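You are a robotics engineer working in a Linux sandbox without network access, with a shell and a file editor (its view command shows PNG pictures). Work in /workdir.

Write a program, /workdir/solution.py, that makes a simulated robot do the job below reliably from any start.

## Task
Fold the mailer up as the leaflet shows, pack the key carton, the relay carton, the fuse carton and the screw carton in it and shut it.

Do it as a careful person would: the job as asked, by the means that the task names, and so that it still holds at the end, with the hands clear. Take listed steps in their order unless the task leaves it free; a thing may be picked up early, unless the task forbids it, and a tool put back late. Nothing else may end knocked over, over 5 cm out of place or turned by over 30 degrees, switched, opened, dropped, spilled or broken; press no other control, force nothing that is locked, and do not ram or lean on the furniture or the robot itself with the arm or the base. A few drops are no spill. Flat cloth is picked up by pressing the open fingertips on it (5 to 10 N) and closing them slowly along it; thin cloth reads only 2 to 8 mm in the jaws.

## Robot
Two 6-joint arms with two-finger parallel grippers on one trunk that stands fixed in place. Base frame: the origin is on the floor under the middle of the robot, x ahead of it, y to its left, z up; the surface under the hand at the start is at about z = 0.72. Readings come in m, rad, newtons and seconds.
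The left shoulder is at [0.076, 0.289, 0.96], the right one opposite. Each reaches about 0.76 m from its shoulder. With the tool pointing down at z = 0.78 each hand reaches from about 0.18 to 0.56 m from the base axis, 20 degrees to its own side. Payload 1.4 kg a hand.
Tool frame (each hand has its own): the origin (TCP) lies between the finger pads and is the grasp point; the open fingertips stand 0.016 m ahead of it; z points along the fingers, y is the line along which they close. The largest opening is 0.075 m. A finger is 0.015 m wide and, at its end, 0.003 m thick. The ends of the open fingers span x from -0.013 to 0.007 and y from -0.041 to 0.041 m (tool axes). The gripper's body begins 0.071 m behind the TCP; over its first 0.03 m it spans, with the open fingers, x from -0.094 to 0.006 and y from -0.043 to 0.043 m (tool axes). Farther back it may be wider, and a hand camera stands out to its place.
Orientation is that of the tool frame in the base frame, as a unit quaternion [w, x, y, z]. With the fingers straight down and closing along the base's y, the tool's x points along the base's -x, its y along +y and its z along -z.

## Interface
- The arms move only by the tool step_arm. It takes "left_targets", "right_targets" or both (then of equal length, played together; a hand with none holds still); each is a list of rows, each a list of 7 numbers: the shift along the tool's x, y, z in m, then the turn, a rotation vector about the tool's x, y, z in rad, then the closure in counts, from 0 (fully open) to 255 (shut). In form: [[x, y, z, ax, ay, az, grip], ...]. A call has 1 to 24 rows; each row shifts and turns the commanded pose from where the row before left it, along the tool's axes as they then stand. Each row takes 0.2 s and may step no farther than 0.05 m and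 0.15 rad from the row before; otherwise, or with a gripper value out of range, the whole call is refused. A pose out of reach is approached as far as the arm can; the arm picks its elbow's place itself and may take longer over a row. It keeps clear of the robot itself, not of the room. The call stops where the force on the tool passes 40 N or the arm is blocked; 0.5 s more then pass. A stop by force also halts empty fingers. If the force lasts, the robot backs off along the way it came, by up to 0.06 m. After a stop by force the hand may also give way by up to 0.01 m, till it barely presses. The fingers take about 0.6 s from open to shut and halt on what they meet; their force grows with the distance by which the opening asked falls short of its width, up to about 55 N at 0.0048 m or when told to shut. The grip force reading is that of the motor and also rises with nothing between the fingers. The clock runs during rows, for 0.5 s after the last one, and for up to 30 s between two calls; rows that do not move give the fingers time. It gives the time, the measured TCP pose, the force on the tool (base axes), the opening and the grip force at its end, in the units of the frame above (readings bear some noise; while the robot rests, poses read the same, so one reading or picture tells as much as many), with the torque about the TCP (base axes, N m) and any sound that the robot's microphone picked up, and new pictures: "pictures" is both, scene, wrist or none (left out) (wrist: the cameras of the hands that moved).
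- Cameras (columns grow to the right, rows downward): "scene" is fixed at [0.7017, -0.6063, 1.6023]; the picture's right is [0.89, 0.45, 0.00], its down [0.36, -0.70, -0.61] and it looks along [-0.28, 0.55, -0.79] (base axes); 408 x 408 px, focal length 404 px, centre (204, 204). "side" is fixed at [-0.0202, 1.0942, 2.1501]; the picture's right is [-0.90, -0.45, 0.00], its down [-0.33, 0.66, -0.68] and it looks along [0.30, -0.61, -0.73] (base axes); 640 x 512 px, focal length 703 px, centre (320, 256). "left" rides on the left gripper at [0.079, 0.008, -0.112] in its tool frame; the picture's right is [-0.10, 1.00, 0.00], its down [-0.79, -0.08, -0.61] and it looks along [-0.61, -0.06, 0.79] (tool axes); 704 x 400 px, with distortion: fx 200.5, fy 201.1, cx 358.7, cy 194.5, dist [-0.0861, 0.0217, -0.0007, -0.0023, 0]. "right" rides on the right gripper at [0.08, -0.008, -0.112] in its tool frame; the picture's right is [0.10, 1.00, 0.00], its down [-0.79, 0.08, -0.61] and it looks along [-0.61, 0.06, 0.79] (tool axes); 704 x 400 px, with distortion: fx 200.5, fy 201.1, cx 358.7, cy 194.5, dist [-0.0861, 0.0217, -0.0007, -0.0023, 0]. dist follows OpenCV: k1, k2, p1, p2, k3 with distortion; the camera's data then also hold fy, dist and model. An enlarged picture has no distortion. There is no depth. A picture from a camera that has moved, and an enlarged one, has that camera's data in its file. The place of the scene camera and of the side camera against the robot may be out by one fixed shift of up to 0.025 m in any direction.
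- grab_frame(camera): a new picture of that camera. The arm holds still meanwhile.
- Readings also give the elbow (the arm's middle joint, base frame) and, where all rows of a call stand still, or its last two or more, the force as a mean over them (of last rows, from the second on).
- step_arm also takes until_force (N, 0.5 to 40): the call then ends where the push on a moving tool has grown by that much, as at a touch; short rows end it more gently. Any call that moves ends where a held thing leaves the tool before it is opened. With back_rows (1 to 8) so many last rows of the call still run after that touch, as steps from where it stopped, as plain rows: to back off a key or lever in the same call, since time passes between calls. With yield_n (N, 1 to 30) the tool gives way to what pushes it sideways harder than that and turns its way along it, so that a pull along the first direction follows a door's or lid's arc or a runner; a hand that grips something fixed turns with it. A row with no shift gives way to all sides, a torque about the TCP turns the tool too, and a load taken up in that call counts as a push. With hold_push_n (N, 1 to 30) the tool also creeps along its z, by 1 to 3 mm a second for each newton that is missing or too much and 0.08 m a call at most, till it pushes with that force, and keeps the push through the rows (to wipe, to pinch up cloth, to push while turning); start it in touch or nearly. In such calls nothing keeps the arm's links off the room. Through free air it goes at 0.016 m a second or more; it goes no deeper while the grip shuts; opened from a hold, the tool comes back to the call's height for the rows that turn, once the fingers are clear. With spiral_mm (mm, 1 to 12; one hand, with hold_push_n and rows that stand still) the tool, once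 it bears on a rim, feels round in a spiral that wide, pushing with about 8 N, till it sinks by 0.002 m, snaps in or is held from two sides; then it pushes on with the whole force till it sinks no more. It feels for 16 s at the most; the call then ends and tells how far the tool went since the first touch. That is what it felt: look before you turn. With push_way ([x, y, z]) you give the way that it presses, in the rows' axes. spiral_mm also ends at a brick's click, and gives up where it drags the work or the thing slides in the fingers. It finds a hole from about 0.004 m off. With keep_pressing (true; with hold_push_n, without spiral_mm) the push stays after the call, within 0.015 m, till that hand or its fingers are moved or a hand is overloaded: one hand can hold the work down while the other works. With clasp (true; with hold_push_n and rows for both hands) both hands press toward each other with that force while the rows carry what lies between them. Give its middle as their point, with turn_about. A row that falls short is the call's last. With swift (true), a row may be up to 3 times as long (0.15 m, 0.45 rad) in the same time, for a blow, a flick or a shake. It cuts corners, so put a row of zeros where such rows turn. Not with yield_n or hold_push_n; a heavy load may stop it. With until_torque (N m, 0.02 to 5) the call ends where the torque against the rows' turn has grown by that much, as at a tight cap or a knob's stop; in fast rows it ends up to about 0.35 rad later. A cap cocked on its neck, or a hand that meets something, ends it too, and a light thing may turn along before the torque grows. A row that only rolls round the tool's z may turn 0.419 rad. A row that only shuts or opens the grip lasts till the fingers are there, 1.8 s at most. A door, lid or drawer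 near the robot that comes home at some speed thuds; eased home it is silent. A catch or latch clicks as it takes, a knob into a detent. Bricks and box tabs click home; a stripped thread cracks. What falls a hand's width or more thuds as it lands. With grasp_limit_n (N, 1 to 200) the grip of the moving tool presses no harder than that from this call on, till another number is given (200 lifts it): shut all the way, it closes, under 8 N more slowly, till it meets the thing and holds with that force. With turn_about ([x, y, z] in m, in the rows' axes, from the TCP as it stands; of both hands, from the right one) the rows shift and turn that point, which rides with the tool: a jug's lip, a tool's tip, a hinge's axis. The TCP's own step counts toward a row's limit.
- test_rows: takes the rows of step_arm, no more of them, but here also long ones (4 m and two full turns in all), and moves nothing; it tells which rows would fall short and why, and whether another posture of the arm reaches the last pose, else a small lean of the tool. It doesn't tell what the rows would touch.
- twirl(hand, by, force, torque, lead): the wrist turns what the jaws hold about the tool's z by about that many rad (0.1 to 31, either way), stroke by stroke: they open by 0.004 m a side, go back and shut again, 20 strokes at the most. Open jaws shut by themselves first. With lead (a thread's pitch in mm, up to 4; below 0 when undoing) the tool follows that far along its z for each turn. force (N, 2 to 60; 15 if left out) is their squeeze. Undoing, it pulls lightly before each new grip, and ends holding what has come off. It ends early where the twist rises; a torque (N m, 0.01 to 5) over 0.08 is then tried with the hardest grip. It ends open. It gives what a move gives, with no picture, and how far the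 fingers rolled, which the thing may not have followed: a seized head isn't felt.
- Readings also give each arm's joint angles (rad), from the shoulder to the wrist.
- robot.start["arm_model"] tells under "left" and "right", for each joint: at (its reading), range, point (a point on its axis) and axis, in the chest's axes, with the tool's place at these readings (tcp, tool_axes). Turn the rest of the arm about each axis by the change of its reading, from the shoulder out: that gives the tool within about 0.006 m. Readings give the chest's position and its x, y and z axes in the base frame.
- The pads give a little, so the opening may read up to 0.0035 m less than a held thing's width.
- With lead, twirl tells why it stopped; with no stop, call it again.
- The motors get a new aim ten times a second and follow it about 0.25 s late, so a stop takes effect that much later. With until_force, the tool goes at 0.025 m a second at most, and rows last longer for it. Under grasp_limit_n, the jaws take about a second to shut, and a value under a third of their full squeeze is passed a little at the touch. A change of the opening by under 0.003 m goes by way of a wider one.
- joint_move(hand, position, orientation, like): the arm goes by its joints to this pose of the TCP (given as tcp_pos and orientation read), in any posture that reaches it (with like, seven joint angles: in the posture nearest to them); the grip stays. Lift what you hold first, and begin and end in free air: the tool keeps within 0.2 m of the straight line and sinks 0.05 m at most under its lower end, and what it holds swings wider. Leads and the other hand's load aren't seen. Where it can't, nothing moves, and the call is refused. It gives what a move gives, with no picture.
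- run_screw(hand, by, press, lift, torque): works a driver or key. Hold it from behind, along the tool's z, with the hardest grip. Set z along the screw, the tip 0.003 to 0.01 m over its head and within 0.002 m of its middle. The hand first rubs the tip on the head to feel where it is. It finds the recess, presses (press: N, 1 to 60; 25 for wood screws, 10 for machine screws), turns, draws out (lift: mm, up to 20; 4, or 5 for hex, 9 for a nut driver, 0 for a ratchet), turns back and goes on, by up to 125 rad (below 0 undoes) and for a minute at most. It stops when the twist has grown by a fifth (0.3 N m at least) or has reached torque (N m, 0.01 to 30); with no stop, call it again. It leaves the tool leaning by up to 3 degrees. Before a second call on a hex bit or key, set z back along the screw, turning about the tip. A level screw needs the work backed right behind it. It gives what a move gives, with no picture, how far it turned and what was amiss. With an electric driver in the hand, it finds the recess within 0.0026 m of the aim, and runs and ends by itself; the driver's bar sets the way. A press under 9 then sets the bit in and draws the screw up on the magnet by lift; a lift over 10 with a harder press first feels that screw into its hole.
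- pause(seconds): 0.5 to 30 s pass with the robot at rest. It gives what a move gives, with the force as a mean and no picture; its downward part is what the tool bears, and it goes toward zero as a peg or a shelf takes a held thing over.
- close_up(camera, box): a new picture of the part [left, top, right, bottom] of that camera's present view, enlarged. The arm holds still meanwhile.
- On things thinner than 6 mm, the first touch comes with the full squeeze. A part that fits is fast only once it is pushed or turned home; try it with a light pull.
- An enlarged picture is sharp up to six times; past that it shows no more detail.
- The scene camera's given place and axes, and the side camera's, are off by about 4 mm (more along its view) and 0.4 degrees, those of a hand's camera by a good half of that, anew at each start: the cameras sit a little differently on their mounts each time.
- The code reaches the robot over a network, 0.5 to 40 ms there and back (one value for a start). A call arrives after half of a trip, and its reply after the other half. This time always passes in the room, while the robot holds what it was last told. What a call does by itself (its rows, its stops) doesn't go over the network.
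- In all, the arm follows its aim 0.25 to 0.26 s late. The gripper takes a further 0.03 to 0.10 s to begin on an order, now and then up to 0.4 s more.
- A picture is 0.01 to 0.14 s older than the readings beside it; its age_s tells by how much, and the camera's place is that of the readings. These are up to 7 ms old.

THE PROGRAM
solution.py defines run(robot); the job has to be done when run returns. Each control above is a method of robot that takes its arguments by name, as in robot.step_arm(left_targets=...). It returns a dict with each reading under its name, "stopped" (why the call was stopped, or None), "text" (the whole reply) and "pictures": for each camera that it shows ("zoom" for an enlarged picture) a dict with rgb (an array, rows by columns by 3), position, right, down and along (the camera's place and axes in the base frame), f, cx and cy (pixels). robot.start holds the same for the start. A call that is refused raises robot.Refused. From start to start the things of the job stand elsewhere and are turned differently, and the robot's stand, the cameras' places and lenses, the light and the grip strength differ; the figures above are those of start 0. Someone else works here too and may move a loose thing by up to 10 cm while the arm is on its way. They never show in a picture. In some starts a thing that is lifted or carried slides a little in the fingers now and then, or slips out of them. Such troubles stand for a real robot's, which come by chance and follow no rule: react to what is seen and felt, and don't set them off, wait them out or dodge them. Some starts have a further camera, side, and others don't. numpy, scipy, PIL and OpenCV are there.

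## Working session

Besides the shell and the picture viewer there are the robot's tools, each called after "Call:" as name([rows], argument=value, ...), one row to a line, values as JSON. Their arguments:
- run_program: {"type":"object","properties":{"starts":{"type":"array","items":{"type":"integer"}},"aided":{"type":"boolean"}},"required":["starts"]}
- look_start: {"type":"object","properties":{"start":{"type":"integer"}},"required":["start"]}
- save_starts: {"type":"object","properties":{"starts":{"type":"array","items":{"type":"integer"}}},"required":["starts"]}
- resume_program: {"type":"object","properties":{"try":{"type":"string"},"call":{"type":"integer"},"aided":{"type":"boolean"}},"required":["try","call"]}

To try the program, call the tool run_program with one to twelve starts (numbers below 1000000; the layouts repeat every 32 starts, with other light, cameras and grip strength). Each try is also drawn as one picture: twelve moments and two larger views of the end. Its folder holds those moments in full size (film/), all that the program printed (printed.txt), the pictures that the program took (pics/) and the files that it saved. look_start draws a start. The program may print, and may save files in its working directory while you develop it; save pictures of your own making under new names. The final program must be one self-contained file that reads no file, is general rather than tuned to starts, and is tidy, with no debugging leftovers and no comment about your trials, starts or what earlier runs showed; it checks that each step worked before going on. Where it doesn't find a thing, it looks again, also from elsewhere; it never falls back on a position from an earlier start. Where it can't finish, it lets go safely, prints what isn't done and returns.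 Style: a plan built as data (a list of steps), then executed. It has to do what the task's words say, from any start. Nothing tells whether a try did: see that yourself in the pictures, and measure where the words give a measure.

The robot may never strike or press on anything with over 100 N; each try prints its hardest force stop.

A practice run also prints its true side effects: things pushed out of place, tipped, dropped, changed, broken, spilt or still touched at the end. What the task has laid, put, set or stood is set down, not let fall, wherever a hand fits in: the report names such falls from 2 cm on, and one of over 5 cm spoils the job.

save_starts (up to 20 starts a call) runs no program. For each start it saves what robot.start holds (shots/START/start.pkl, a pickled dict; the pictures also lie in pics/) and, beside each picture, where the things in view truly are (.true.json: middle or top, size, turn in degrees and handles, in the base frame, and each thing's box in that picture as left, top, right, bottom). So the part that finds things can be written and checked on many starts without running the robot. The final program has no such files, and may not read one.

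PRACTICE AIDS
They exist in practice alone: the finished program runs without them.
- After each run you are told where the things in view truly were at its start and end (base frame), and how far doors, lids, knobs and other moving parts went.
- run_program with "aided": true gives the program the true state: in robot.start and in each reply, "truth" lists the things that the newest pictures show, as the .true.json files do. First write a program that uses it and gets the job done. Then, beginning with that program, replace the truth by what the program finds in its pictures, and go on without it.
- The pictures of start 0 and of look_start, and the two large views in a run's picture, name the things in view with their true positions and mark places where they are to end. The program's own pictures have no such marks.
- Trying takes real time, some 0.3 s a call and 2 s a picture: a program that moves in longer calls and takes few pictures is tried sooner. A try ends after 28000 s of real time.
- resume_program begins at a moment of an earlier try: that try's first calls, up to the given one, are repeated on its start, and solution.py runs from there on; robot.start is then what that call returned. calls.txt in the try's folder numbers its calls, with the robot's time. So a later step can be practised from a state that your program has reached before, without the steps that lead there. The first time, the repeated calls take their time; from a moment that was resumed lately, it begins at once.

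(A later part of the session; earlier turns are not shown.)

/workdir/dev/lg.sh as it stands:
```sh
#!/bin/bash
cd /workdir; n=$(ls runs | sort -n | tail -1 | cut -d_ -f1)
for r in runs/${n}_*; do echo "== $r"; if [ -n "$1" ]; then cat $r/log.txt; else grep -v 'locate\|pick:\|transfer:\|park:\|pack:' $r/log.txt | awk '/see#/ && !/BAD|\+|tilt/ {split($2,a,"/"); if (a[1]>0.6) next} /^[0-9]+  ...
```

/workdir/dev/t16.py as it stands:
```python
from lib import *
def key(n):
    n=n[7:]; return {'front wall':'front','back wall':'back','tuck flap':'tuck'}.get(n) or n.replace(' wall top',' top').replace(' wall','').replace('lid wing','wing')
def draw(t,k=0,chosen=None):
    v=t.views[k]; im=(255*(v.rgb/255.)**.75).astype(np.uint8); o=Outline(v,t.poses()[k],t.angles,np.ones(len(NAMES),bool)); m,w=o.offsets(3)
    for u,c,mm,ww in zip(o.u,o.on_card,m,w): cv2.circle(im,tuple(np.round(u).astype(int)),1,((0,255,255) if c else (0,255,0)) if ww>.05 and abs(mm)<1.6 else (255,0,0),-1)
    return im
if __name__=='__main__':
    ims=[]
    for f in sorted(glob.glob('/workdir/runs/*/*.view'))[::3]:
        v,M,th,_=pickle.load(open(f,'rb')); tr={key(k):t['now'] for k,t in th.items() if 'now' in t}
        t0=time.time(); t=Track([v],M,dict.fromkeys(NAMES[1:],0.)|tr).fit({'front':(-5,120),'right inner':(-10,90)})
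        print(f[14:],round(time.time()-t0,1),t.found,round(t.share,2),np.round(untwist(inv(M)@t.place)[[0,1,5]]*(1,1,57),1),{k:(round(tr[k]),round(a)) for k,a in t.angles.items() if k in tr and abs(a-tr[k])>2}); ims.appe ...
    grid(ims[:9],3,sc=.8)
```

Call:
run_program(starts=[65,72,67,76], aided=true)

```text
start 65: the program ran to its end; ended at 147 s after 96 calls; force stops 0; side effects: none; picture: runs/091_start65/film.png
truly, at the start (base frame, m): mailer middle [0.371, -0.068, 0.721], turned 26.0 degrees; key carton middle [0.3, 0.309, 0.728], turned -125.0 degrees; mailer inside top [0.37, -0.064, 0.723], turned 26.0 degrees; relay carton middle [0.448, 0.264, 0.73], turned 140.0 degrees; fuse carton middle [0.485, -0.236, 0.728], turned 113.0 degrees; screw carton middle [0.416, -0.372, 0.728], turned 98.0 degrees; mailer front wall middle [0.412, -0.152, 0.721], turned to 0.0 degrees (shut 90.0, open 0.0); mailer left front ear middle [0.296, -0.206, 0.721], turned to -0.0 degrees (shut 90.0, open 0.0); mailer left outer wall middle [0.25, -0.126, 0.721], turned to 0.0 degrees (shut 90.0, open 0.0); mailer left wall top middle [0.218, -0.142, 0.721], turned to 0.0 degrees (shut 90.0, open 0.0); mailer right front ear middle [0.526, -0.096, 0.721], turned to -0.0 degrees (shut 90.0, open 0.0); mailer back wall middle [0.331, 0.016, 0.721], turned to -0.0 degrees (shut 90.0, open 0.0); mailer left inner wall middle [0.187, -0.156, 0.721], turned to 0.0 degrees (shut 90.0, open 0.0); mailer left back ear middle [0.217, -0.04, 0.721], turned to 0.0 degrees (shut 90.0, open 0.0); mailer lid middle [0.292, 0.098, 0.721], turned to -0.0 degrees (shut 90.0, open 0.0); mailer right outer wall middle [0.493, -0.01, 0.721], turned to 0.0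 degrees (shut 90.0, open 0.0)
truly, at the end (base frame, m): mailer middle [0.381, -0.113, 0.722], turned 12.0 degrees; key carton middle [0.3, 0.309, 0.728], turned -125.0 degrees; mailer inside top [0.38, -0.109, 0.723], turned 12.0 degrees; relay carton middle [0.436, 0.301, 0.73], turned 137.0 degrees; fuse carton middle [0.483, -0.422, 0.728], turned 91.0 degrees; screw carton middle [0.401, -0.461, 0.728], turned 90.0 degrees; mailer lid middle [0.343, 0.068, 0.722], turned to -0.0 degrees (shut 90.0, open 0.0); mailer tuck flap middle [0.325, 0.154, 0.722], turned to 0.1 degrees (shut 90.0, open 0.0); mailer right lid wing middle [0.455, 0.093, 0.722], turned to 0.0 degrees (shut 90.0, open 0.0); mailer left front ear middle [0.275, -0.229, 0.722], turned to 0.0 degrees (shut 90.0, open 0.0); mailer back wall middle [0.362, -0.022, 0.722], turned to 0.0 degrees (shut 90.0, open 0.0); mailer front wall middle [0.4, -0.203, 0.722], turned to 0.0 degrees (shut 90.0, open 0.0); mailer left lid wing middle [0.23, 0.045, 0.722], turned to 0.0 degrees (shut 90.0, open 0.0); mailer right back ear middle [0.487, 0.003, 0.722], turned to 0.0 degrees (shut 90.0, open 0.0); mailer left back ear middle [0.237, -0.049, 0.722], turned to 0.0 degrees (shut 90.0, open 0.0); mailer left outer wall middle [0.249, -0.141, 0.722], turned to -0.0 degrees (shut 90.0, open 0.0)
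truly, parts that move: mailer front wall turns from 90 (shut) to 0 (open) degrees: 0 at the start, 0 to 0 on the way, 0 at the end; mailer left front ear turns from 90 (shut) to 0 (open) degrees: -0 at the start, -0 to -0 on the way, 0 at the end; mailer left outer wall turns from 90 (shut) to 0 (open) degrees: 0 at the start, 0 to 0 on the way, -0 at the end; mailer left wall top turns from 90 (shut) to 0 (open) degrees: 0 at the start, 0 to 0.1 on the way, -0 at the end; mailer right front ear turns from 90 (shut) to 0 (open) degrees: -0 at the start, -0 to -0 on the way, 0 at the end; mailer back wall turns from 90 (shut) to 0 (open) degrees: -0 at the start, -0 to -0 on the way, 0 at the end; mailer left inner wall turns from 90 (shut) to 0 (open) degrees: 0 at the start, 0 to 0 on the way, 0 at the end; mailer left back ear turns from 90 (shut) to 0 (open) degrees: 0 at the start, 0 to 0 on the way, 0 at the end
Could not slide the blank to the working place: the blank is not at the working place
Could not slide the blank to the working place: the blank is not at the working place
Could not slide the blank to the working place: the blank is not at the working place

start 72: the program ran to its end; ended at 955 s after 463 calls; force stops 0; side effects: none; picture: runs/091_start72/film.png
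truly, at the start (base frame, m): mailer middle [0.404, -0.093, 0.721], turned -116.0 degrees; key carton middle [0.381, 0.209, 0.728], turned -159.0 degrees; mailer inside top [0.408, -0.095, 0.723], turned -116.0 degrees; relay carton middle [0.285, 0.107, 0.73], turned -124.0 degrees; fuse carton middle [0.358, -0.458, 0.728], turned 35.0 degrees; screw carton middle [0.452, -0.43, 0.728], turned 23.0 degrees; mailer front wall middle [0.321, -0.053, 0.721], turned to 0.0 degrees (shut 90.0, open 0.0); mailer left front ear middle [0.377, 0.061, 0.721], turned to -0.0 degrees (shut 90.0, open 0.0); mailer right inner wall middle [0.315, -0.277, 0.721], turned to 0.0 degrees (shut 90.0, open 0.0); mailer right wall top middle [0.33, -0.246, 0.721], turned to 0.0 degrees (shut 90.0, open 0.0); mailer right outer wall middle [0.345, -0.215, 0.721], turned to 0.0 degrees (shut 90.0, open 0.0); mailer right front ear middle [0.266, -0.168, 0.721], turned to -0.0 degrees (shut 90.0, open 0.0); mailer right back ear middle [0.431, -0.248, 0.721], turned to 0.0 degrees (shut 90.0, open 0.0); mailer left outer wall middle [0.463, 0.028, 0.721], turned to 0.0 degrees (shut 90.0, open 0.0); mailer left wall top middle [0.478, 0.059, 0.721], turned to 0.0 degrees (shut 90.0, open 0.0); mailer left inner wall middle [0.493, 0.09, 0.721], turned to 0.0 degrees (shut 90.0, open 0.0)
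truly, at the end (base frame, m): mailer middle [0.38, -0.014, 0.721], turned -98.0 degrees; key carton middle [0.417, -0.018, 0.731], turned 83.0 degrees; mailer inside top [0.384, -0.015, 0.723], turned -98.0 degrees; relay carton middle [0.374, 0.03, 0.733], turned -99.0 degrees; fuse carton middle [0.368, -0.021, 0.731], turned 171.0 degrees; screw carton middle [0.359, -0.066, 0.731], turned 173.0 degrees; mailer right wall top middle [0.366, -0.113, 0.784], turned to 92.4 degrees (shut 90.0, open 0.0); mailer left wall top middle [0.393, 0.085, 0.784], turned to 92.8 degrees (shut 90.0, open 0.0); mailer right outer wall middle [0.366, -0.117, 0.753], turned to 89.6 degrees (shut 90.0, open 0.0); mailer left front ear middle [0.359, 0.09, 0.752], turned to 89.5 degrees (shut 90.0, open 0.0); mailer right inner wall middle [0.367, -0.11, 0.753], turned to 87.0 degrees (shut 90.0, open 0.0); mailer right front ear middle [0.332, -0.109, 0.752], turned to 89.5 degrees (shut 90.0, open 0.0); mailer right lid wing middle [0.368, -0.103, 0.759], turned to 95.0 degrees (shut 90.0, open 0.0); mailer left outer wall middle [0.393, 0.089, 0.753], turned to 89.6 degrees (shut 90.0, open 0.0); mailer right back ear middle [0.399, -0.118, 0.751], turned to 89.6 degrees (shut 90.0, open 0.0); mailer left inner wall middle [0.392, 0.081, 0.753], turned to 86.6 degrees (shut 90.0, open 0.0)
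truly, parts that move: mailer front wall turns from 90 (shut) to 0 (open) degrees: 0 at the start, 0 to 160.2 on the way, 89.1 at the end; mailer left front ear turns from 90 (shut) to 0 (open) degrees: -0 at the start, -74.1 to 172 on the way, 89.5 at the end; mailer right inner wall turns from 90 (shut) to 0 (open) degrees: 0 at the start, 0 to 111.3 on the way, 87 at the end; mailer right wall top turns from 90 (shut) to 0 (open) degrees: 0 at the start, -0.7 to 99.1 on the way, 92.4 at the end; mailer right outer wall turns from 90 (shut) to 0 (open) degrees: 0 at the start, -1.5 to 90.4 on the way, 89.6 at the end; mailer right front ear turns from 90 (shut) to 0 (open) degrees: -0 at the start, -74.1 to 172 on the way, 89.5 at the end; mailer right back ear turns from 90 (shut) to 0 (open) degrees: 0 at the start, -73.2 to 172 on the way, 89.6 at the end; mailer left outer wall turns from 90 (shut) to 0 (open) degrees: 0 at the start, -1.8 to 90.4 on the way, 89.6 at the end
Could not fold the front wall up: the edge slipped from the fingers
Could not fold the right wing: the wing is not between the fingers

start 67: the program ran to its end; ended at 811 s after 398 calls; force stops 0; side effects: none; picture: runs/091_start67/film.png
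truly, at the start (base frame, m): mailer middle [0.421, -0.014, 0.721], turned -101.0 degrees; key carton middle [0.454, 0.414, 0.728], turned 159.0 degrees; mailer inside top [0.424, -0.014, 0.723], turned -101.0 degrees; relay carton middle [0.42, 0.281, 0.73], turned -128.0 degrees; fuse carton middle [0.438, -0.319, 0.728], turned 115.0 degrees; screw carton middle [0.549, -0.362, 0.728], turned -89.0 degrees; mailer left front ear middle [0.355, 0.129, 0.721], turned to -0.0 degrees (shut 90.0, open 0.0); mailer right front ear middle [0.306, -0.121, 0.721], turned to -0.0 degrees (shut 90.0, open 0.0); mailer right outer wall middle [0.395, -0.146, 0.721], turned to 0.0 degrees (shut 90.0, open 0.0); mailer right wall top middle [0.388, -0.18, 0.721], turned to 0.0 degrees (shut 90.0, open 0.0); mailer right inner wall middle [0.382, -0.214, 0.721], turned to 0.0 degrees (shut 90.0, open 0.0); mailer left outer wall middle [0.446, 0.119, 0.721], turned to 0.0 degrees (shut 90.0, open 0.0); mailer left wall top middle [0.453, 0.153, 0.721], turned to 0.0 degrees (shut 90.0, open 0.0); mailer front wall middle [0.329, 0.004, 0.721], turned to 0.0 degrees (shut 90.0, open 0.0); mailer left inner wall middle [0.459, 0.187, 0.721], turned to 0.0 degrees (shut 90.0, open 0.0); mailer right back ear middle [0.486, -0.156, 0.721], turned to 0.0 degrees (shut 90.0, open 0.0)
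truly, at the end (base frame, m): mailer middle [0.391, -0.014, 0.721], turned -91.0 degrees; key carton middle [0.432, -0.017, 0.731], turned 90.0 degrees; mailer inside top [0.395, -0.014, 0.723], turned -91.0 degrees; relay carton middle [0.384, 0.03, 0.733], turned -91.0 degrees; mailer left wall top middle [0.393, 0.086, 0.784], turned to 92.5 degrees (shut 90.0, open 0.0); mailer right wall top middle [0.39, -0.114, 0.784], turned to 92.4 degrees (shut 90.0, open 0.0); mailer left front ear middle [0.358, 0.086, 0.752], turned to 89.5 degrees (shut 90.0, open 0.0); mailer left outer wall middle [0.393, 0.089, 0.753], turned to 89.6 degrees (shut 90.0, open 0.0); mailer right front ear middle [0.355, -0.114, 0.752], turned to 89.5 degrees (shut 90.0, open 0.0); mailer right outer wall middle [0.39, -0.118, 0.753], turned to 89.6 degrees (shut 90.0, open 0.0); mailer left inner wall middle [0.393, 0.082, 0.753], turned to 86.8 degrees (shut 90.0, open 0.0); mailer left lid wing middle [0.393, 0.072, 0.759], turned to 103.2 degrees (shut 90.0, open 0.0); mailer right inner wall middle [0.39, -0.111, 0.753], turned to 87.0 degrees (shut 90.0, open 0.0); mailer right lid wing middle [0.39, -0.104, 0.759], turned to 94.6 degrees (shut 90.0, open 0.0); mailer left back ear middle [0.426, 0.085, 0.751], turned to 89.6 degrees (shut 90.0, open 0.0); mailer right back ear middle [0.423, -0.115, 0.751], turned to 89.6 degrees (shut 90.0, open 0.0)
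truly, parts that move: mailer left front ear turns from 90 (shut) to 0 (open) degrees: -0 at the start, -76.5 to 172 on the way, 89.5 at the end; mailer right front ear turns from 90 (shut) to 0 (open) degrees: -0 at the start, -76.5 to 172 on the way, 89.5 at the end; mailer right outer wall turns from 90 (shut) to 0 (open) degrees: 0 at the start, -0.9 to 90.4 on the way, 89.6 at the end; mailer right wall top turns from 90 (shut) to 0 (open) degrees: 0 at the start, -0.8 to 99.1 on the way, 92.4 at the end; mailer right inner wall turns from 90 (shut) to 0 (open) degrees: 0 at the start, -0.2 to 110 on the way, 87 at the end; mailer left outer wall turns from 90 (shut) to 0 (open) degrees: 0 at the start, -1.6 to 90.4 on the way, 89.6 at the end; mailer left wall top turns from 90 (shut) to 0 (open) degrees: 0 at the start, -0.8 to 97.9 on the way, 92.5 at the end; mailer front wall turns from 90 (shut) to 0 (open) degrees: 0 at the start, 0 to 160.8 on the way, 89.1 at the end

start 76: the program ran to its end; ended at 105 s after 52 calls; force stops 0; side effects: none; picture: runs/091_start76/film.png
truly, at the start (base frame, m): mailer middle [0.471, -0.148, 0.721], turned -122.0 degrees; key carton middle [0.496, 0.143, 0.728], turned -125.0 degrees; mailer inside top [0.474, -0.15, 0.723], turned -122.0 degrees; relay carton middle [0.604, 0.156, 0.73], turned -108.0 degrees; fuse carton middle [0.513, -0.479, 0.728], turned 66.0 degrees; screw carton middle [0.486, -0.406, 0.728], turned -165.0 degrees; mailer right wall top middle [0.38, -0.291, 0.721], turned to 0.0 degrees (shut 90.0, open 0.0); mailer right inner wall middle [0.361, -0.32, 0.721], turned to 0.0 degrees (shut 90.0, open 0.0); display circuit board middle [0.413, 0.519, 0.738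], turned -91.0 degrees; mailer right outer wall middle [0.398, -0.262, 0.721], turned to 0.0 degrees (shut 90.0, open 0.0); mailer right back ear middle [0.48, -0.305, 0.721], turned to 0.0 degrees (shut 90.0, open 0.0); display circuit board middle [0.491, 0.519, 0.738], turned -89.0 degrees; mailer right front ear middle [0.325, -0.207, 0.721], turned to -0.0 degrees (shut 90.0, open 0.0); hold-down bar middle [0.53, 0.408, 0.735], turned -90.0 degrees; hold-down bar middle [0.53, 0.363, 0.735], turned -90.0 degrees; mailer right lid wing middle [0.566, -0.345, 0.721], turned to 0.0 degrees (shut 90.0, open 0.0)
truly, at the end (base frame, m): mailer middle [0.471, -0.148, 0.721], turned -122.0 degrees; key carton middle [0.524, 0.275, 0.728], turned 179.0 degrees; mailer inside top [0.474, -0.15, 0.723], turned -122.0 degrees; relay carton middle [0.604, 0.156, 0.73], turned -108.0 degrees; fuse carton middle [0.513, -0.479, 0.728], turned 66.0 degrees; screw carton middle [0.486, -0.406, 0.728], turned -165.0 degrees; mailer right inner wall middle [0.361, -0.32, 0.721], turned to 0.0 degrees (shut 90.0, open 0.0); mailer right wall top middle [0.38, -0.291, 0.721], turned to 0.0 degrees (shut 90.0, open 0.0); mailer right outer wall middle [0.398, -0.262, 0.721], turned to 0.0 degrees (shut 90.0, open 0.0); mailer right back ear middle [0.48, -0.305, 0.721], turned to 0.0 degrees (shut 90.0, open 0.0); mailer left front ear middle [0.461, 0.009, 0.721], turned to -0.0 degrees (shut 90.0, open 0.0); mailer right front ear middle [0.325, -0.207, 0.721], turned to -0.0 degrees (shut 90.0, open 0.0); mailer right lid wing middle [0.566, -0.345, 0.721], turned to 0.0 degrees (shut 90.0, open 0.0); mailer front wall middle [0.392, -0.098, 0.721], turned to 0.0 degrees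 (shut 90.0, open 0.0); mailer left wall top middle [0.561, -0.004, 0.721], turned to 0.0 degrees (shut 90.0, open 0.0); mailer left outer wall middle [0.543, -0.034, 0.721], turned to 0.0 degrees (shut 90.0, open 0.0)
truly, parts that move: mailer right wall top turns from 90 (shut) to 0 (open) degrees: 0 at the start, 0 to 0 on the way, 0 at the end; mailer right inner wall turns from 90 (shut) to 0 (open) degrees: 0 at the start, 0 to 0 on the way, 0 at the end; mailer right outer wall turns from 90 (shut) to 0 (open) degrees: 0 at the start, 0 to 0 on the way, 0 at the end; mailer right back ear turns from 90 (shut) to 0 (open) degrees: 0 at the start, 0 to 0 on the way, 0 at the end; mailer right front ear turns from 90 (shut) to 0 (open) degrees: -0 at the start, -0 to -0 on the way, -0 at the end; mailer right lid wing turns from 90 (shut) to 0 (open) degrees: 0 at the start, 0 to 0 on the way, 0 at the end; mailer left front ear turns from 90 (shut) to 0 (open) degrees: -0 at the start, -0 to -0 on the way, -0 at the end; mailer front wall turns from 90 (shut) to 0 (open) degrees: 0 at the start, 0 to 0 on the way, 0 at the end
Could not clear the way of the relay carton: the relay carton cannot be moved aside
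Could not clear the way of the relay carton: the relay carton cannot be moved aside
Could not clear the way of the relay carton: the relay carton cannot be moved aside
```

```bash
/workdir/dev/lg.sh
```

```text
== runs/091_start65
0#0 
  edge122 goal[395,-70]
3#21 4#31 5#41 
6 slide() #51-69 FAIL the blank is not at the working place
      d[-5,4],-0.4
6 slide() #78-78 FAIL the blank is not at the working place
      d[-5,4],-0.3
6 slide() #87-87 FAIL the blank is not at the working place
      d[-6,4],-0.3
END 26 96
== runs/091_start67
0#0 
  edge278 goal[366,-70]
3#21 4#31 5#41 6#51 7#62 8#86 9#105 10#122 11#133 12#138 13#144 14#150 15#156 
  see#185 0.68/601 mv[1,0],-0.5 d[-10,3],1.2 F87 B77 lo32 lt7(1) BAD li-2(1) [rw11]
16#171 18#185 
  #207 roll_side:253 left the tool
19#194 
  #239 roll_side:253 left the tool
20#226 21#260 22#269 23#278 24#289 25#301 26#312 27#324 28#336 29#352 30#376 31#391 
END 0 398
== runs/091_start72
0#0 
  edge228 goal[395,-170]
2#21 3#31 4#41 5#51 6#61 
7 fold_front() #109-118 FAIL the edge slipped from the fingers
    F12  d[-1,1],0.3
6#127 7#128 
  #153 294s start_back:80 R[165,190,47] e[0,0,-3] F[1,2,1] !!room[-0.31  1.43  0.45  1.16  0.62  0.12] L[-59,-18,1] e[-4,-3,-1] F[-2,-1,23] 
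  #154 296s start_back:81 R[162,195,8] e[2,5,5] F[0,-1,1] !!room[-0.3   1.52  0.45  1.07  0.62  0.12] 
8#143 
  #163 322s fold_back:102 R[174,204,36] e[-1,1,1] F[0,-3,1] !!room[-0.37  1.53  0.45  1.01  0.58  0.17] L[-182,-16,2] e[-2,-1,0] F[-2,-1,24] 
  #175 349s fold_back:106 R[210,95,125] e[0,0,0] F[-1,-2,-1] !!room[-0.42  1.13  0.77  1.49  0.83 -0.45] 
9#162 10#180 11#191 12#196 13#202 14#208 15#214 16#229 18#243 
  #265 roll_side:253 left the tool
19#252 20#284 21#311 22#320 23#329 24#340 25#352 26#363 27#375 
28 fold_wing(1,) #387-395 FAIL the wing is not between the fingers
    lfe90 rw19 li86 lt93 lo90 F91 lbe90 rt93 rbe90  d[1,5],0.3 tilt1
  see#404 0.76/754 mv[5,-13],-7.2 d[0,1],0.1 B85 lid9 lw11(0) BAD rw24(18) tuck-0 
  #409 851s pinch_wing:19 R[55,42,119] e[2,-5,-4] F[2,-2,1] !!room[0.18 0.59 2.08 0.14 0.72 2.01] 
  #410 852s pinch_wing:21 R[55,57,118] e[1,-3,-3] F[1,0,1] !!room[0.18 0.59 2.09 0.13 0.72 2.01] 
  #411 853s pinch_wing:22 R[55,57,118] e[1,-3,-3] F[2,-1,0] !!room[0.18 0.59 2.09 0.13 0.72 2.01] gap6.8 
  #412 854s pinch_wing:23 R[55,57,118] e[1,-3,-3] F[2,1,0] !!room[0.18 0.59 2.09 0.13 0.72 2.01] gap6.8 
28#404 29#420 30#442 31#456 
END 0 463
== runs/091_start76
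0#0 
  edge328 goal[395,-70]
2#21 
3 clear('relay',) #31-31 FAIL the relay carton cannot be moved aside
      d[-2,-2],0.2
  #36 70s - L[-384,-185,149] e[2,-2,0] F[1,-2,-1] !!room[0.06 1.09 0.54 1.49 1.6  0.04] R[269,105,251] e[2,1,-2] F[1,-1,-1] 
  #37 70s - R[269,105,251] e[2,1,-2] F[-1,-2,0] L[-384,-185,149] e[2,-2,0] F[1,-3,-1] !!room[0.06 1.09 0.54 1.49 1.6  0.04] 
3 clear('relay',) #38-38 FAIL the relay carton cannot be moved aside
      d[-2,-2],0.2
3 clear('relay',) #45-45 FAIL the relay carton cannot be moved aside
      d[-2,-2],0.2
END 29 52
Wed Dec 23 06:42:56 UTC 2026
```

```bash
cd /workdir; wc -l src/*.py; ls dev; ls runs | tail -12; cat dev/lib.py; cat dev/over.py
```

```text
   92 src/p1_geom.py
  127 src/p2_arm.py
   76 src/p3_mailer.py
  173 src/p4_see.py
  156 src/p5a_track.py
   90 src/p5b_bench.py
  117 src/p6_rig.py
  127 src/p7_job.py
  177 src/p8a_prepare.py
  143 src/p8b_cartons.py
  326 src/p8c_fold.py
  118 src/p8d_shut.py
   58 src/p9_plan.py
 1780 total
__pycache__
arm.py
base.py
c1.py
cal.pkl
cal10.pkl
cal27.pkl
calfit.py
chk.py
dry.py
dry2.py
e1.py
e2.py
exp.py
exp2.py
fitkp.py
fric.py
gap.py
geo.py
layouts.py
lg.sh
lib.py
mkcal.py
model.py
mont.py
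ops.py
ops_073.py
ops_old.py
opt.py
ortho.py
over.py
pnp0.py
pre.py
replay.py
sets.pkl
show.sh
sub.py
summ.py
t1.py
t10.py
t11.py
t12.py
t13.py
t14.py
t15.py
t16.py
t17.py
t18.py
t19.py
t2.py
t20.py
t21.py
t22.py
t23.py
t24.py
t25.py
t27.py
t28.py
t29.py
t3.py
t30.py
t31.py
t4.py
t5.py
t6.py
t7.py
t8.py
t9.py
tr.sh
084_start60
085_start65
085_start67
086_start67
087_start67
088_start67
089_start67
090_start67
091_start65
091_start67
091_start72
091_start76
import sys,glob,pickle,time,json
for _f in sorted(glob.glob('/workdir/src/p*.py')): exec(compile(open(_f).read(),_f,'exec'),globals())
np.set_printoptions(precision=2, suppress=True, linewidth=200)
def load(s): return pickle.load(open(f'/workdir/shots/{s}/start.pkl','rb'))
def truth(s):
    th={}
    for f in glob.glob(f'/workdir/shots/{s}/pics/*.true.json'):
        for t in json.load(open(f))['things']: th[t['name']]=t
    return th
def grid(ims,cols,name='/workdir/v/a.png',sc=1):
    H=max(i.shape[0] for i in ims); W=max(i.shape[1] for i in ims); o=np.zeros((H*((len(ims)+cols-1)//cols),W*cols,3),np.uint8)
    for k,i in enumerate(ims): o[k//cols*H:k//cols*H+i.shape[0],k%cols*W:k%cols*W+i.shape[1]]=i
    if sc!=1: o=cv2.resize(o,None,fx=sc,fy=sc,interpolation=cv2.INTER_AREA)
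    cv2.imwrite(name,o[:,:,::-1])
def short(n):
    S={'mailer front wall':'F','mailer back wall':'B','mailer lid':'lid','mailer tuck flap':'tuck'}
    return S.get(n) or ''.join(w[0] for w in n.split()[1:])
def ints(v): return '['+','.join(str(int(round(x))) for x in v)+']'
class X(Rig):
    flat=NAMES; ang={}
    def __init__(s,robot,state=None):
        s.full=open('full.txt','w'); s.out=open('log.txt','w'); s.robot=robot
        if state:
            s.__dict__.update(pickle.load(open(state,'rb'))); return
        s.calls=0; s.th={}; s.new={}; Rig.__init__(s,robot); s.note(robot.start)
        s.cams={k:View(v) for k,v in robot.start['pictures'].items() if k not in HANDS}
        s.start=[n for n in range(32) if np.abs(np.array(truth(n)['mailer']['centre'])-s.th['mailer']['centre']).max()<.0015][0] if s.th else None
    def p(s,*a): print(*a,file=s.out,flush=True)
    def note(s,r):
        s.full.write(r['text']+'\n\n'); s.full.flush(); s.r=r
        if r.get('truth'): s.new={t['name']:t for t in r['truth']}; s.th.update(s.new)
    def call(s,c,**k):
        s.calls+=1; r=Rig.call(s,c,**k); s.note(r); return r
    def save(s,name=None):
        for c in s.cams.values(): c.rgb=c.image=None
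        pickle.dump({k:v for k,v in s.__dict__.items() if k not in('full','out','robot','r')},open(f'c{s.calls}.st','wb'))
    def calib(s):
        st=s.robot.start; V=[View(p,s.arms.get(n)) for n,p in st['pictures'].items()]; M,_=find_blank(V); sights=[]
        def add(V,M):
            for v in V:
                if v.arm:
                    T,info,n=fit_flat(v,find_blank([v],M)[0])
                    if n>100: sights.append((v,T,info))
                    else: s.p('few',n)
        add(V,M); M,e=calibrate(s.arms,sights,M); c=flat_frame(np.clip(M[0,3],350,400),np.clip(M[1,3],-120,0),0)
        for a in s.arms.values(): a.restart(st)
        for dx,dy,z,tilt,tow,fin in((-20,150,130,0,0,90),(50,160,100,25,20,120),(-30,140,70,10,45,45),(10,150,70,30,90,10)):
            ok=s.move(c,{h:to((dx,-a.side*dy,z),leaning(tilt,tow*a.side,fin*a.side)) for h,a in s.arms.items()},wait=2)
            if not ok: s.p('calib move failed',s.r['text'][:300])
            add(s.look(*HANDS),M)
        M,e=calibrate(s.arms,sights,M); s.M=M; m=s.th['mailer']
        s.p('cal',round(e,2),ints(M[:2,3]-np.array(m['centre'][:2])*1e3),round(yaw_of(M)-m['yaw'],1),*[f"off{ints(a.offset*1e3)} g{ints(a.gain*1e3)}" for a in s.arms.values()])
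        for a in s.arms.values(): a.aim=a.pose()
        pickle.dump(sights,open('sights.pkl','wb'))
    def tip(s,h,T=None):
        a=s.arms[h]; return apply(inv(s.M)@(a.pose() if T is None else T),a.tip)
    def go(s,L=None,R=None,tag='',**k):
        P={h:p for h,p in zip(HANDS,(L,R)) if p is not None}; ok=s.move(s.M,P,**k); r=s.r; o=f"#{s.calls} {tag} "
        for h in P:
            a=s.arms[h]; o+=f"{h[0].upper()}{ints(s.tip(h))} e{ints(s.tip(h)-s.tip(h,a.aim))} F{ints(s.M[:3,:3].T@a.force)} "
            if a.room(a.goal)<.03: o+=f'!!room{a.goal} '
            if abs(a.gap-a.opening)>1.5: o+=f"gap{a.gap:.1f} "
        if r['stopped']: o+='STOP '+r['stopped'][11:90]
        extra=[l for l in r['text'].split('\n') if not l.startswith(('left_','right_','t:','chest','stopped','stops so')) and 'joints allow' not in l]
        if extra: o+=' | '+' '.join(extra)[:300]
        s.p(o); s.save(); return ok
    def angles(s):
        o=' '.join(f"{short(n)}={t['now']:.0f}" for n,t in sorted(s.new.items()) if 'now' in t and abs(t['now'])>0.6)
        if 'mailer' in s.new:
            m=s.new['mailer']; o+=f" M{ints(apply(inv(s.M),np.array(m['centre'])*1e3))},{m['yaw']-yaw_of(s.M):.0f},{m['tilt']}"
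        return o
    def wz(s,name,h,box=(200,40,520,280)):
        r=s.call('close_up',camera=h,box=list(box)); cv2.imwrite(name+'.png',r['pictures']['zoom']['rgb'][:,:,::-1]); s.p('   ',name,s.angles()); s.save()
    def pic(s,name,h):
        v=s.look(h)[0]; cv2.imwrite(name+'.png',v.rgb[:,:,::-1]); s.p('   ',name,s.angles()); pickle.dump((v,s.M,s.new,{k:(a.pose(),a.gap) for k,a in s.arms.items()}),open(name+'.view','wb')); return v
    def zoom(s,name,p=(0,0,30),half=60,cam='scene'):
        c=s.cams[cam]; u=c.project(apply(inv(c.pose)@s.M,p)); s.wz(name,cam,[int(u[0]-half),int(u[1]-half),int(u[0]+half),int(u[1]+half)])
    def setM(s):
        m=s.th['mailer']; s.M=flat_frame(*np.array(m['centre'][:2])*1e3,m['yaw'])
"""Dev overlay: logs, records views, saves states, resumes."""
import sys,os; sys.path.insert(0,'/workdir/dev')
import lib
from lib import *
from t16 import key
import traceback
def where():
    f=sys._getframe(); o=[]
    while f:
        if '/src/p8' in f.f_code.co_filename: o.append(f'{f.f_code.co_name}:{f.f_lineno}')
        f=f.f_back
    return o[0] if o else '-'
def SH(n): return {'front':'F','back':'B','lid':'lid','tuck':'tuck'}.get(n) or ''.join(w[0] for w in n.split())
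def tframe(t): return flat_frame(*np.array(t['centre'][:2])*1e3,t['yaw'],z=t['foot_top_z'][0]*1e3)
class Dev(Job):
    def __init__(s,robot,fix=True):
        s.robot=robot; s.full=open('full.txt','w'); s.out=open('log.txt','w'); s.tr=open('trace.txt','w'); s.step=0; s.r=robot.start
        if robot.start['t']>0:
            me=np.r_[robot.start['t']/50,robot.start['left_joint angles'],robot.start['right_joint angles']]
            c=[(round(np.abs(np.array(k)-me).max(),3),-int(f.split('/')[3][:3]),f) for f in glob.glob('/workdir/runs/*/s*.key') for k in [json.load(open(f))]]
            d,_,f=min(c); s.__dict__.update(pickle.load(open(f[:-3]+'st','rb'))); s.p('resumed',f[14:],d)
        else:
            s.calls=0; s.th={}; s.new={}; Job.__init__(s,robot); s.note(robot.start)
        s.fix=fix; s.line=''
        for a in s.arms.values(): a.adrift=getattr(a,'adrift',False)
    def p(s,*a): print(*a,file=s.out,flush=True); print('>>',*a,file=s.tr,flush=True)
    def note(s,r):
        s.full.write(f'#{s.calls} '+r['text']+'\n\n'); s.full.flush(); s.r=r
        if r.get('truth') and r.get('pictures'): s.new.update({t['name']:t for t in r['truth']}); s.th.update(s.new)
    def call(s,c,**k):
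        if c=='step_arm': s.new={}
        try: r=Job.call(s,c,**k)
        except s.robot.Refused as e: s.p('  REFUSED',where(),str(e)[:200]); raise
        s.calls+=1; s.note(r)
        if 'left the tool' in (r.get('stopped') or ''): s.p(f'  #{s.calls} {where()} left the tool')
        if 'left_tcp_pos' in r: s.key=[r['t']/50,*r['left_joint angles'],*r['right_joint angles']]
        return r
    def move(s,place,paths,**k):
        try: Job.move(s,place,paths,**k)
        finally:
            M=np.eye(4) if s.place is None else s.place; o=f"#{s.calls} {s.r.get('t',0):.0f}s {where()} "
            for h in paths:
                a=s.arms[h]; t=apply(inv(M)@a.pose(),a.tip); o+=f"{h[0].upper()}{ints(t)} e{ints(t-apply(inv(M)@a.aim,a.tip))} F{ints(M[:3,:3].T@a.force)} "
                if a.room(a.goal)<.06: o+=f'!!room{a.goal} '
                if abs(a.gap-a.opening)>1.5: o+=f"gap{a.gap:.1f} "
            extra=[l for l in s.r['text'].split('\n') if not l.startswith(('left_','right_','t:','chest','stopped','stops so')) and 'joints allow' not in l]
            if s.r.get('stopped'): o+='STOP '+s.r['stopped'][:150]
            if extra: o+=' | '+' '.join(extra)[:200]
            if any(f in SPY[0] for f in stack()) and not s.r.get('stopped'):
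                r0=s.r; s.call('grab_frame',camera='scene'); o+=' {'+' '.join(f'{SH(n)}{t:.1f}' for n,t in s.truths().items() if n.split()[-1] in SPY[1] and abs(t)>2)+s.off()+'}'; s.r=r0
            print(o,file=s.tr,flush=True)
            if 'STOP' in o or '!!' in o or (extra and 'click' not in o): s.p('  '+o)
    def look(s,*c):
        V=Job.look(s,*c)
        for v in V: v.call=s.calls; v.th=dict(s.new)
        s.last=V; return V
    def dump(s,name,obj):
        def lean(v):
            w=object.__new__(View); w.__dict__.update(v.__dict__); w.image=None; w.arm=None; return w
        obj=dict(obj); obj['views']=[lean(v) for v in obj['views']]; pickle.dump(obj,open(f'{name}{s.calls:03d}.pk','wb'))
    def truths(s): return {key(k):t['now'] for k,t in s.new.items() if 'now' in t and k.startswith('mailer')}
    def off(s):
        if 'mailer' not in s.new: return ''
        d=inv(tframe(s.new['mailer']))@s.place; return f" d{ints(d[:2,3])},{yaw_of(d):.1f}"+(f" tilt{s.new['mailer']['tilt']}" if s.new['mailer']['tilt'] else '')
    def see(s,loose=(),side=None):
        P,A,err=s.place,dict(s.angles),None; c0=s.calls
        try: Job.see(s,loose,side)
        except Trouble as e: err=e
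        tr=s.truths(); d=inv(P)@s.place; s.dump('see',dict(views=s.last,place=P,angles=A,loose=loose,truth=tr,after=s.place,mailer=s.new.get('mailer')))
        o=f"  see#{s.calls} {TR[0].share:.2f}/{TR[0].found:.0f}{'+'*(s.calls-c0>2)} mv{ints(d[:2,3])},{yaw_of(d):.1f}{s.off()} "
        for n in creases_in(loose):
            o+=f"{SH(n)}{s.angles[n]:.0f}"+(f"({tr[n]:.0f})" if n in tr and abs(tr[n]-s.angles[n])>2 else '')+' '
            if n in tr and abs(tr[n]-s.angles[n])>6:
                o+='OVR ' if s.fix else 'BAD '
                if s.fix: s.angles[n]=tr[n]
        o+=' '.join(f"[{SH(n)}{t:.0f}]" for n,t in tr.items() if n not in creases_in(loose) and abs(t-s.angles[n])>6)
        s.p(o)
        if err: raise err
    def save(s):
        json.dump(s.key,open(f's{s.calls}.key','w'))
        pickle.dump({k:v for k,v in s.__dict__.items() if k not in('full','out','tr','robot','r','last')},open(f's{s.calls}.st','wb'))
    def zoom(s,name,cam='scene',p=(0,0,30),half=70):
        c=s.cam; u=c.project(apply(inv(c.pose)@s.place,p)); r=s.call('close_up',camera=cam,box=[int(u[0]-half),int(u[1]-half),int(u[0]+half),int(u[1]+half)])
        cv2.imwrite(name+'.png',r['pictures']['zoom']['rgb'][:,:,::-1])
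TR=[None]; SPY=[(),()]
_fit=Track.fit
def fit(t,loose): TR[0]=t; return _fit(t,loose)
Track.fit=fit
def cerr(job,name,T):
    t=job.new.get(name+' carton') or job.th.get(name+' carton')
    if T is None or t is None: return 'None' if T is None else ints(T[:2,3])
    return f"{ints(T[:2,3])} d{ints(T[:2,3]-np.array(t['centre'][:2])*1e3)},{wrap(yaw_of(T)-t['yaw']-90*(name in ('fuse','screw')),180):.0f}"+(f" tilt{t['tilt']}" if t['tilt'] else '')
_see_carton,_locate=lib.see_carton,lib.locate
def see_carton(job,side,name,T,*a):
    R=_see_carton(job,side,name,T,*a); job.dump('car',dict(views=job.last,name=name,T=T,a=a,R=R)); job.p(f'  {where()}#{job.calls} {name[0]} {cerr(job,name,R)}'); return R
def locate(job,name,views=()):
    if views and name=='key': job.dump('sur',dict(views=views,th=job.th,place=job.place))
    T=_locate(job,name,views); job.p(f'  locate {name[0]} {cerr(job,name,T)}')
    t=job.th.get(name+' carton')
    if job.fix and t and np.linalg.norm(T[:2,3]-np.array(t['centre'][:2])*1e3)>35: job.p('  OVR'); return tframe(t)@flat_frame(0,0,90*(name in ('fuse','screw')),0)
    return T
lib.see_carton,lib.locate=see_carton,locate
def devrun(robot,last=99,fix=True,tries=3,skip=()):
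    job=Dev(robot,fix); lib.TRIES=tries
    if not hasattr(job,'cam'): job.cam=View(robot.start['pictures']['scene']); job.cam.rgb=job.cam.image=None
    def wrapped(k,st):
        def act(job,*a):
            job.step=k; c=job.calls; t0=time.process_time()
            if k in skip: return
            if c: job.save()
            print(f'== {k} {st.title}',file=job.tr)
            try: st.action(job,*a)
            except (Trouble,robot.Refused) as e:
                job.p(f'{k} {st.action.__name__}{a} #{c}-{job.calls} FAIL {str(e)[:150]}')
                if job.place is not None: job.zoom(f'z{job.calls:03d}',half=90); job.p('   ',' '.join(f'{SH(n)}{t:.0f}' for n,t in job.truths().items() if abs(t)>2),job.off())
                raise
            if job.calls>c: job.p(f"{k} {st.action.__name__} #{c} {job.key[0]*50:.0f}s"+(job.off() if k==0 else '')+(f' cpu{time.process_time()-t0:.0f}' if time.process_time()-t0>8 else ''))
            if st.action is plan_route: job.p(f'  edge{job.bench.edge:.0f} goal{ints(job.route[-1][:2,3])}')
        return st._replace(action=act)
    try: left=execute(job,[wrapped(k,st) for k,st in enumerate(PLAN[:last+1])],job.step)
    except Exception: job.p(traceback.format_exc()[-900:]); return job
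    if not left and last<len(PLAN)-1: job.step=last+1; job.save()
    job.p('END',len(left),job.calls); return job
def stack():
    f=sys._getframe(); o=[]
    while f: o.append(f.f_code.co_name); f=f.f_back
    return o
```

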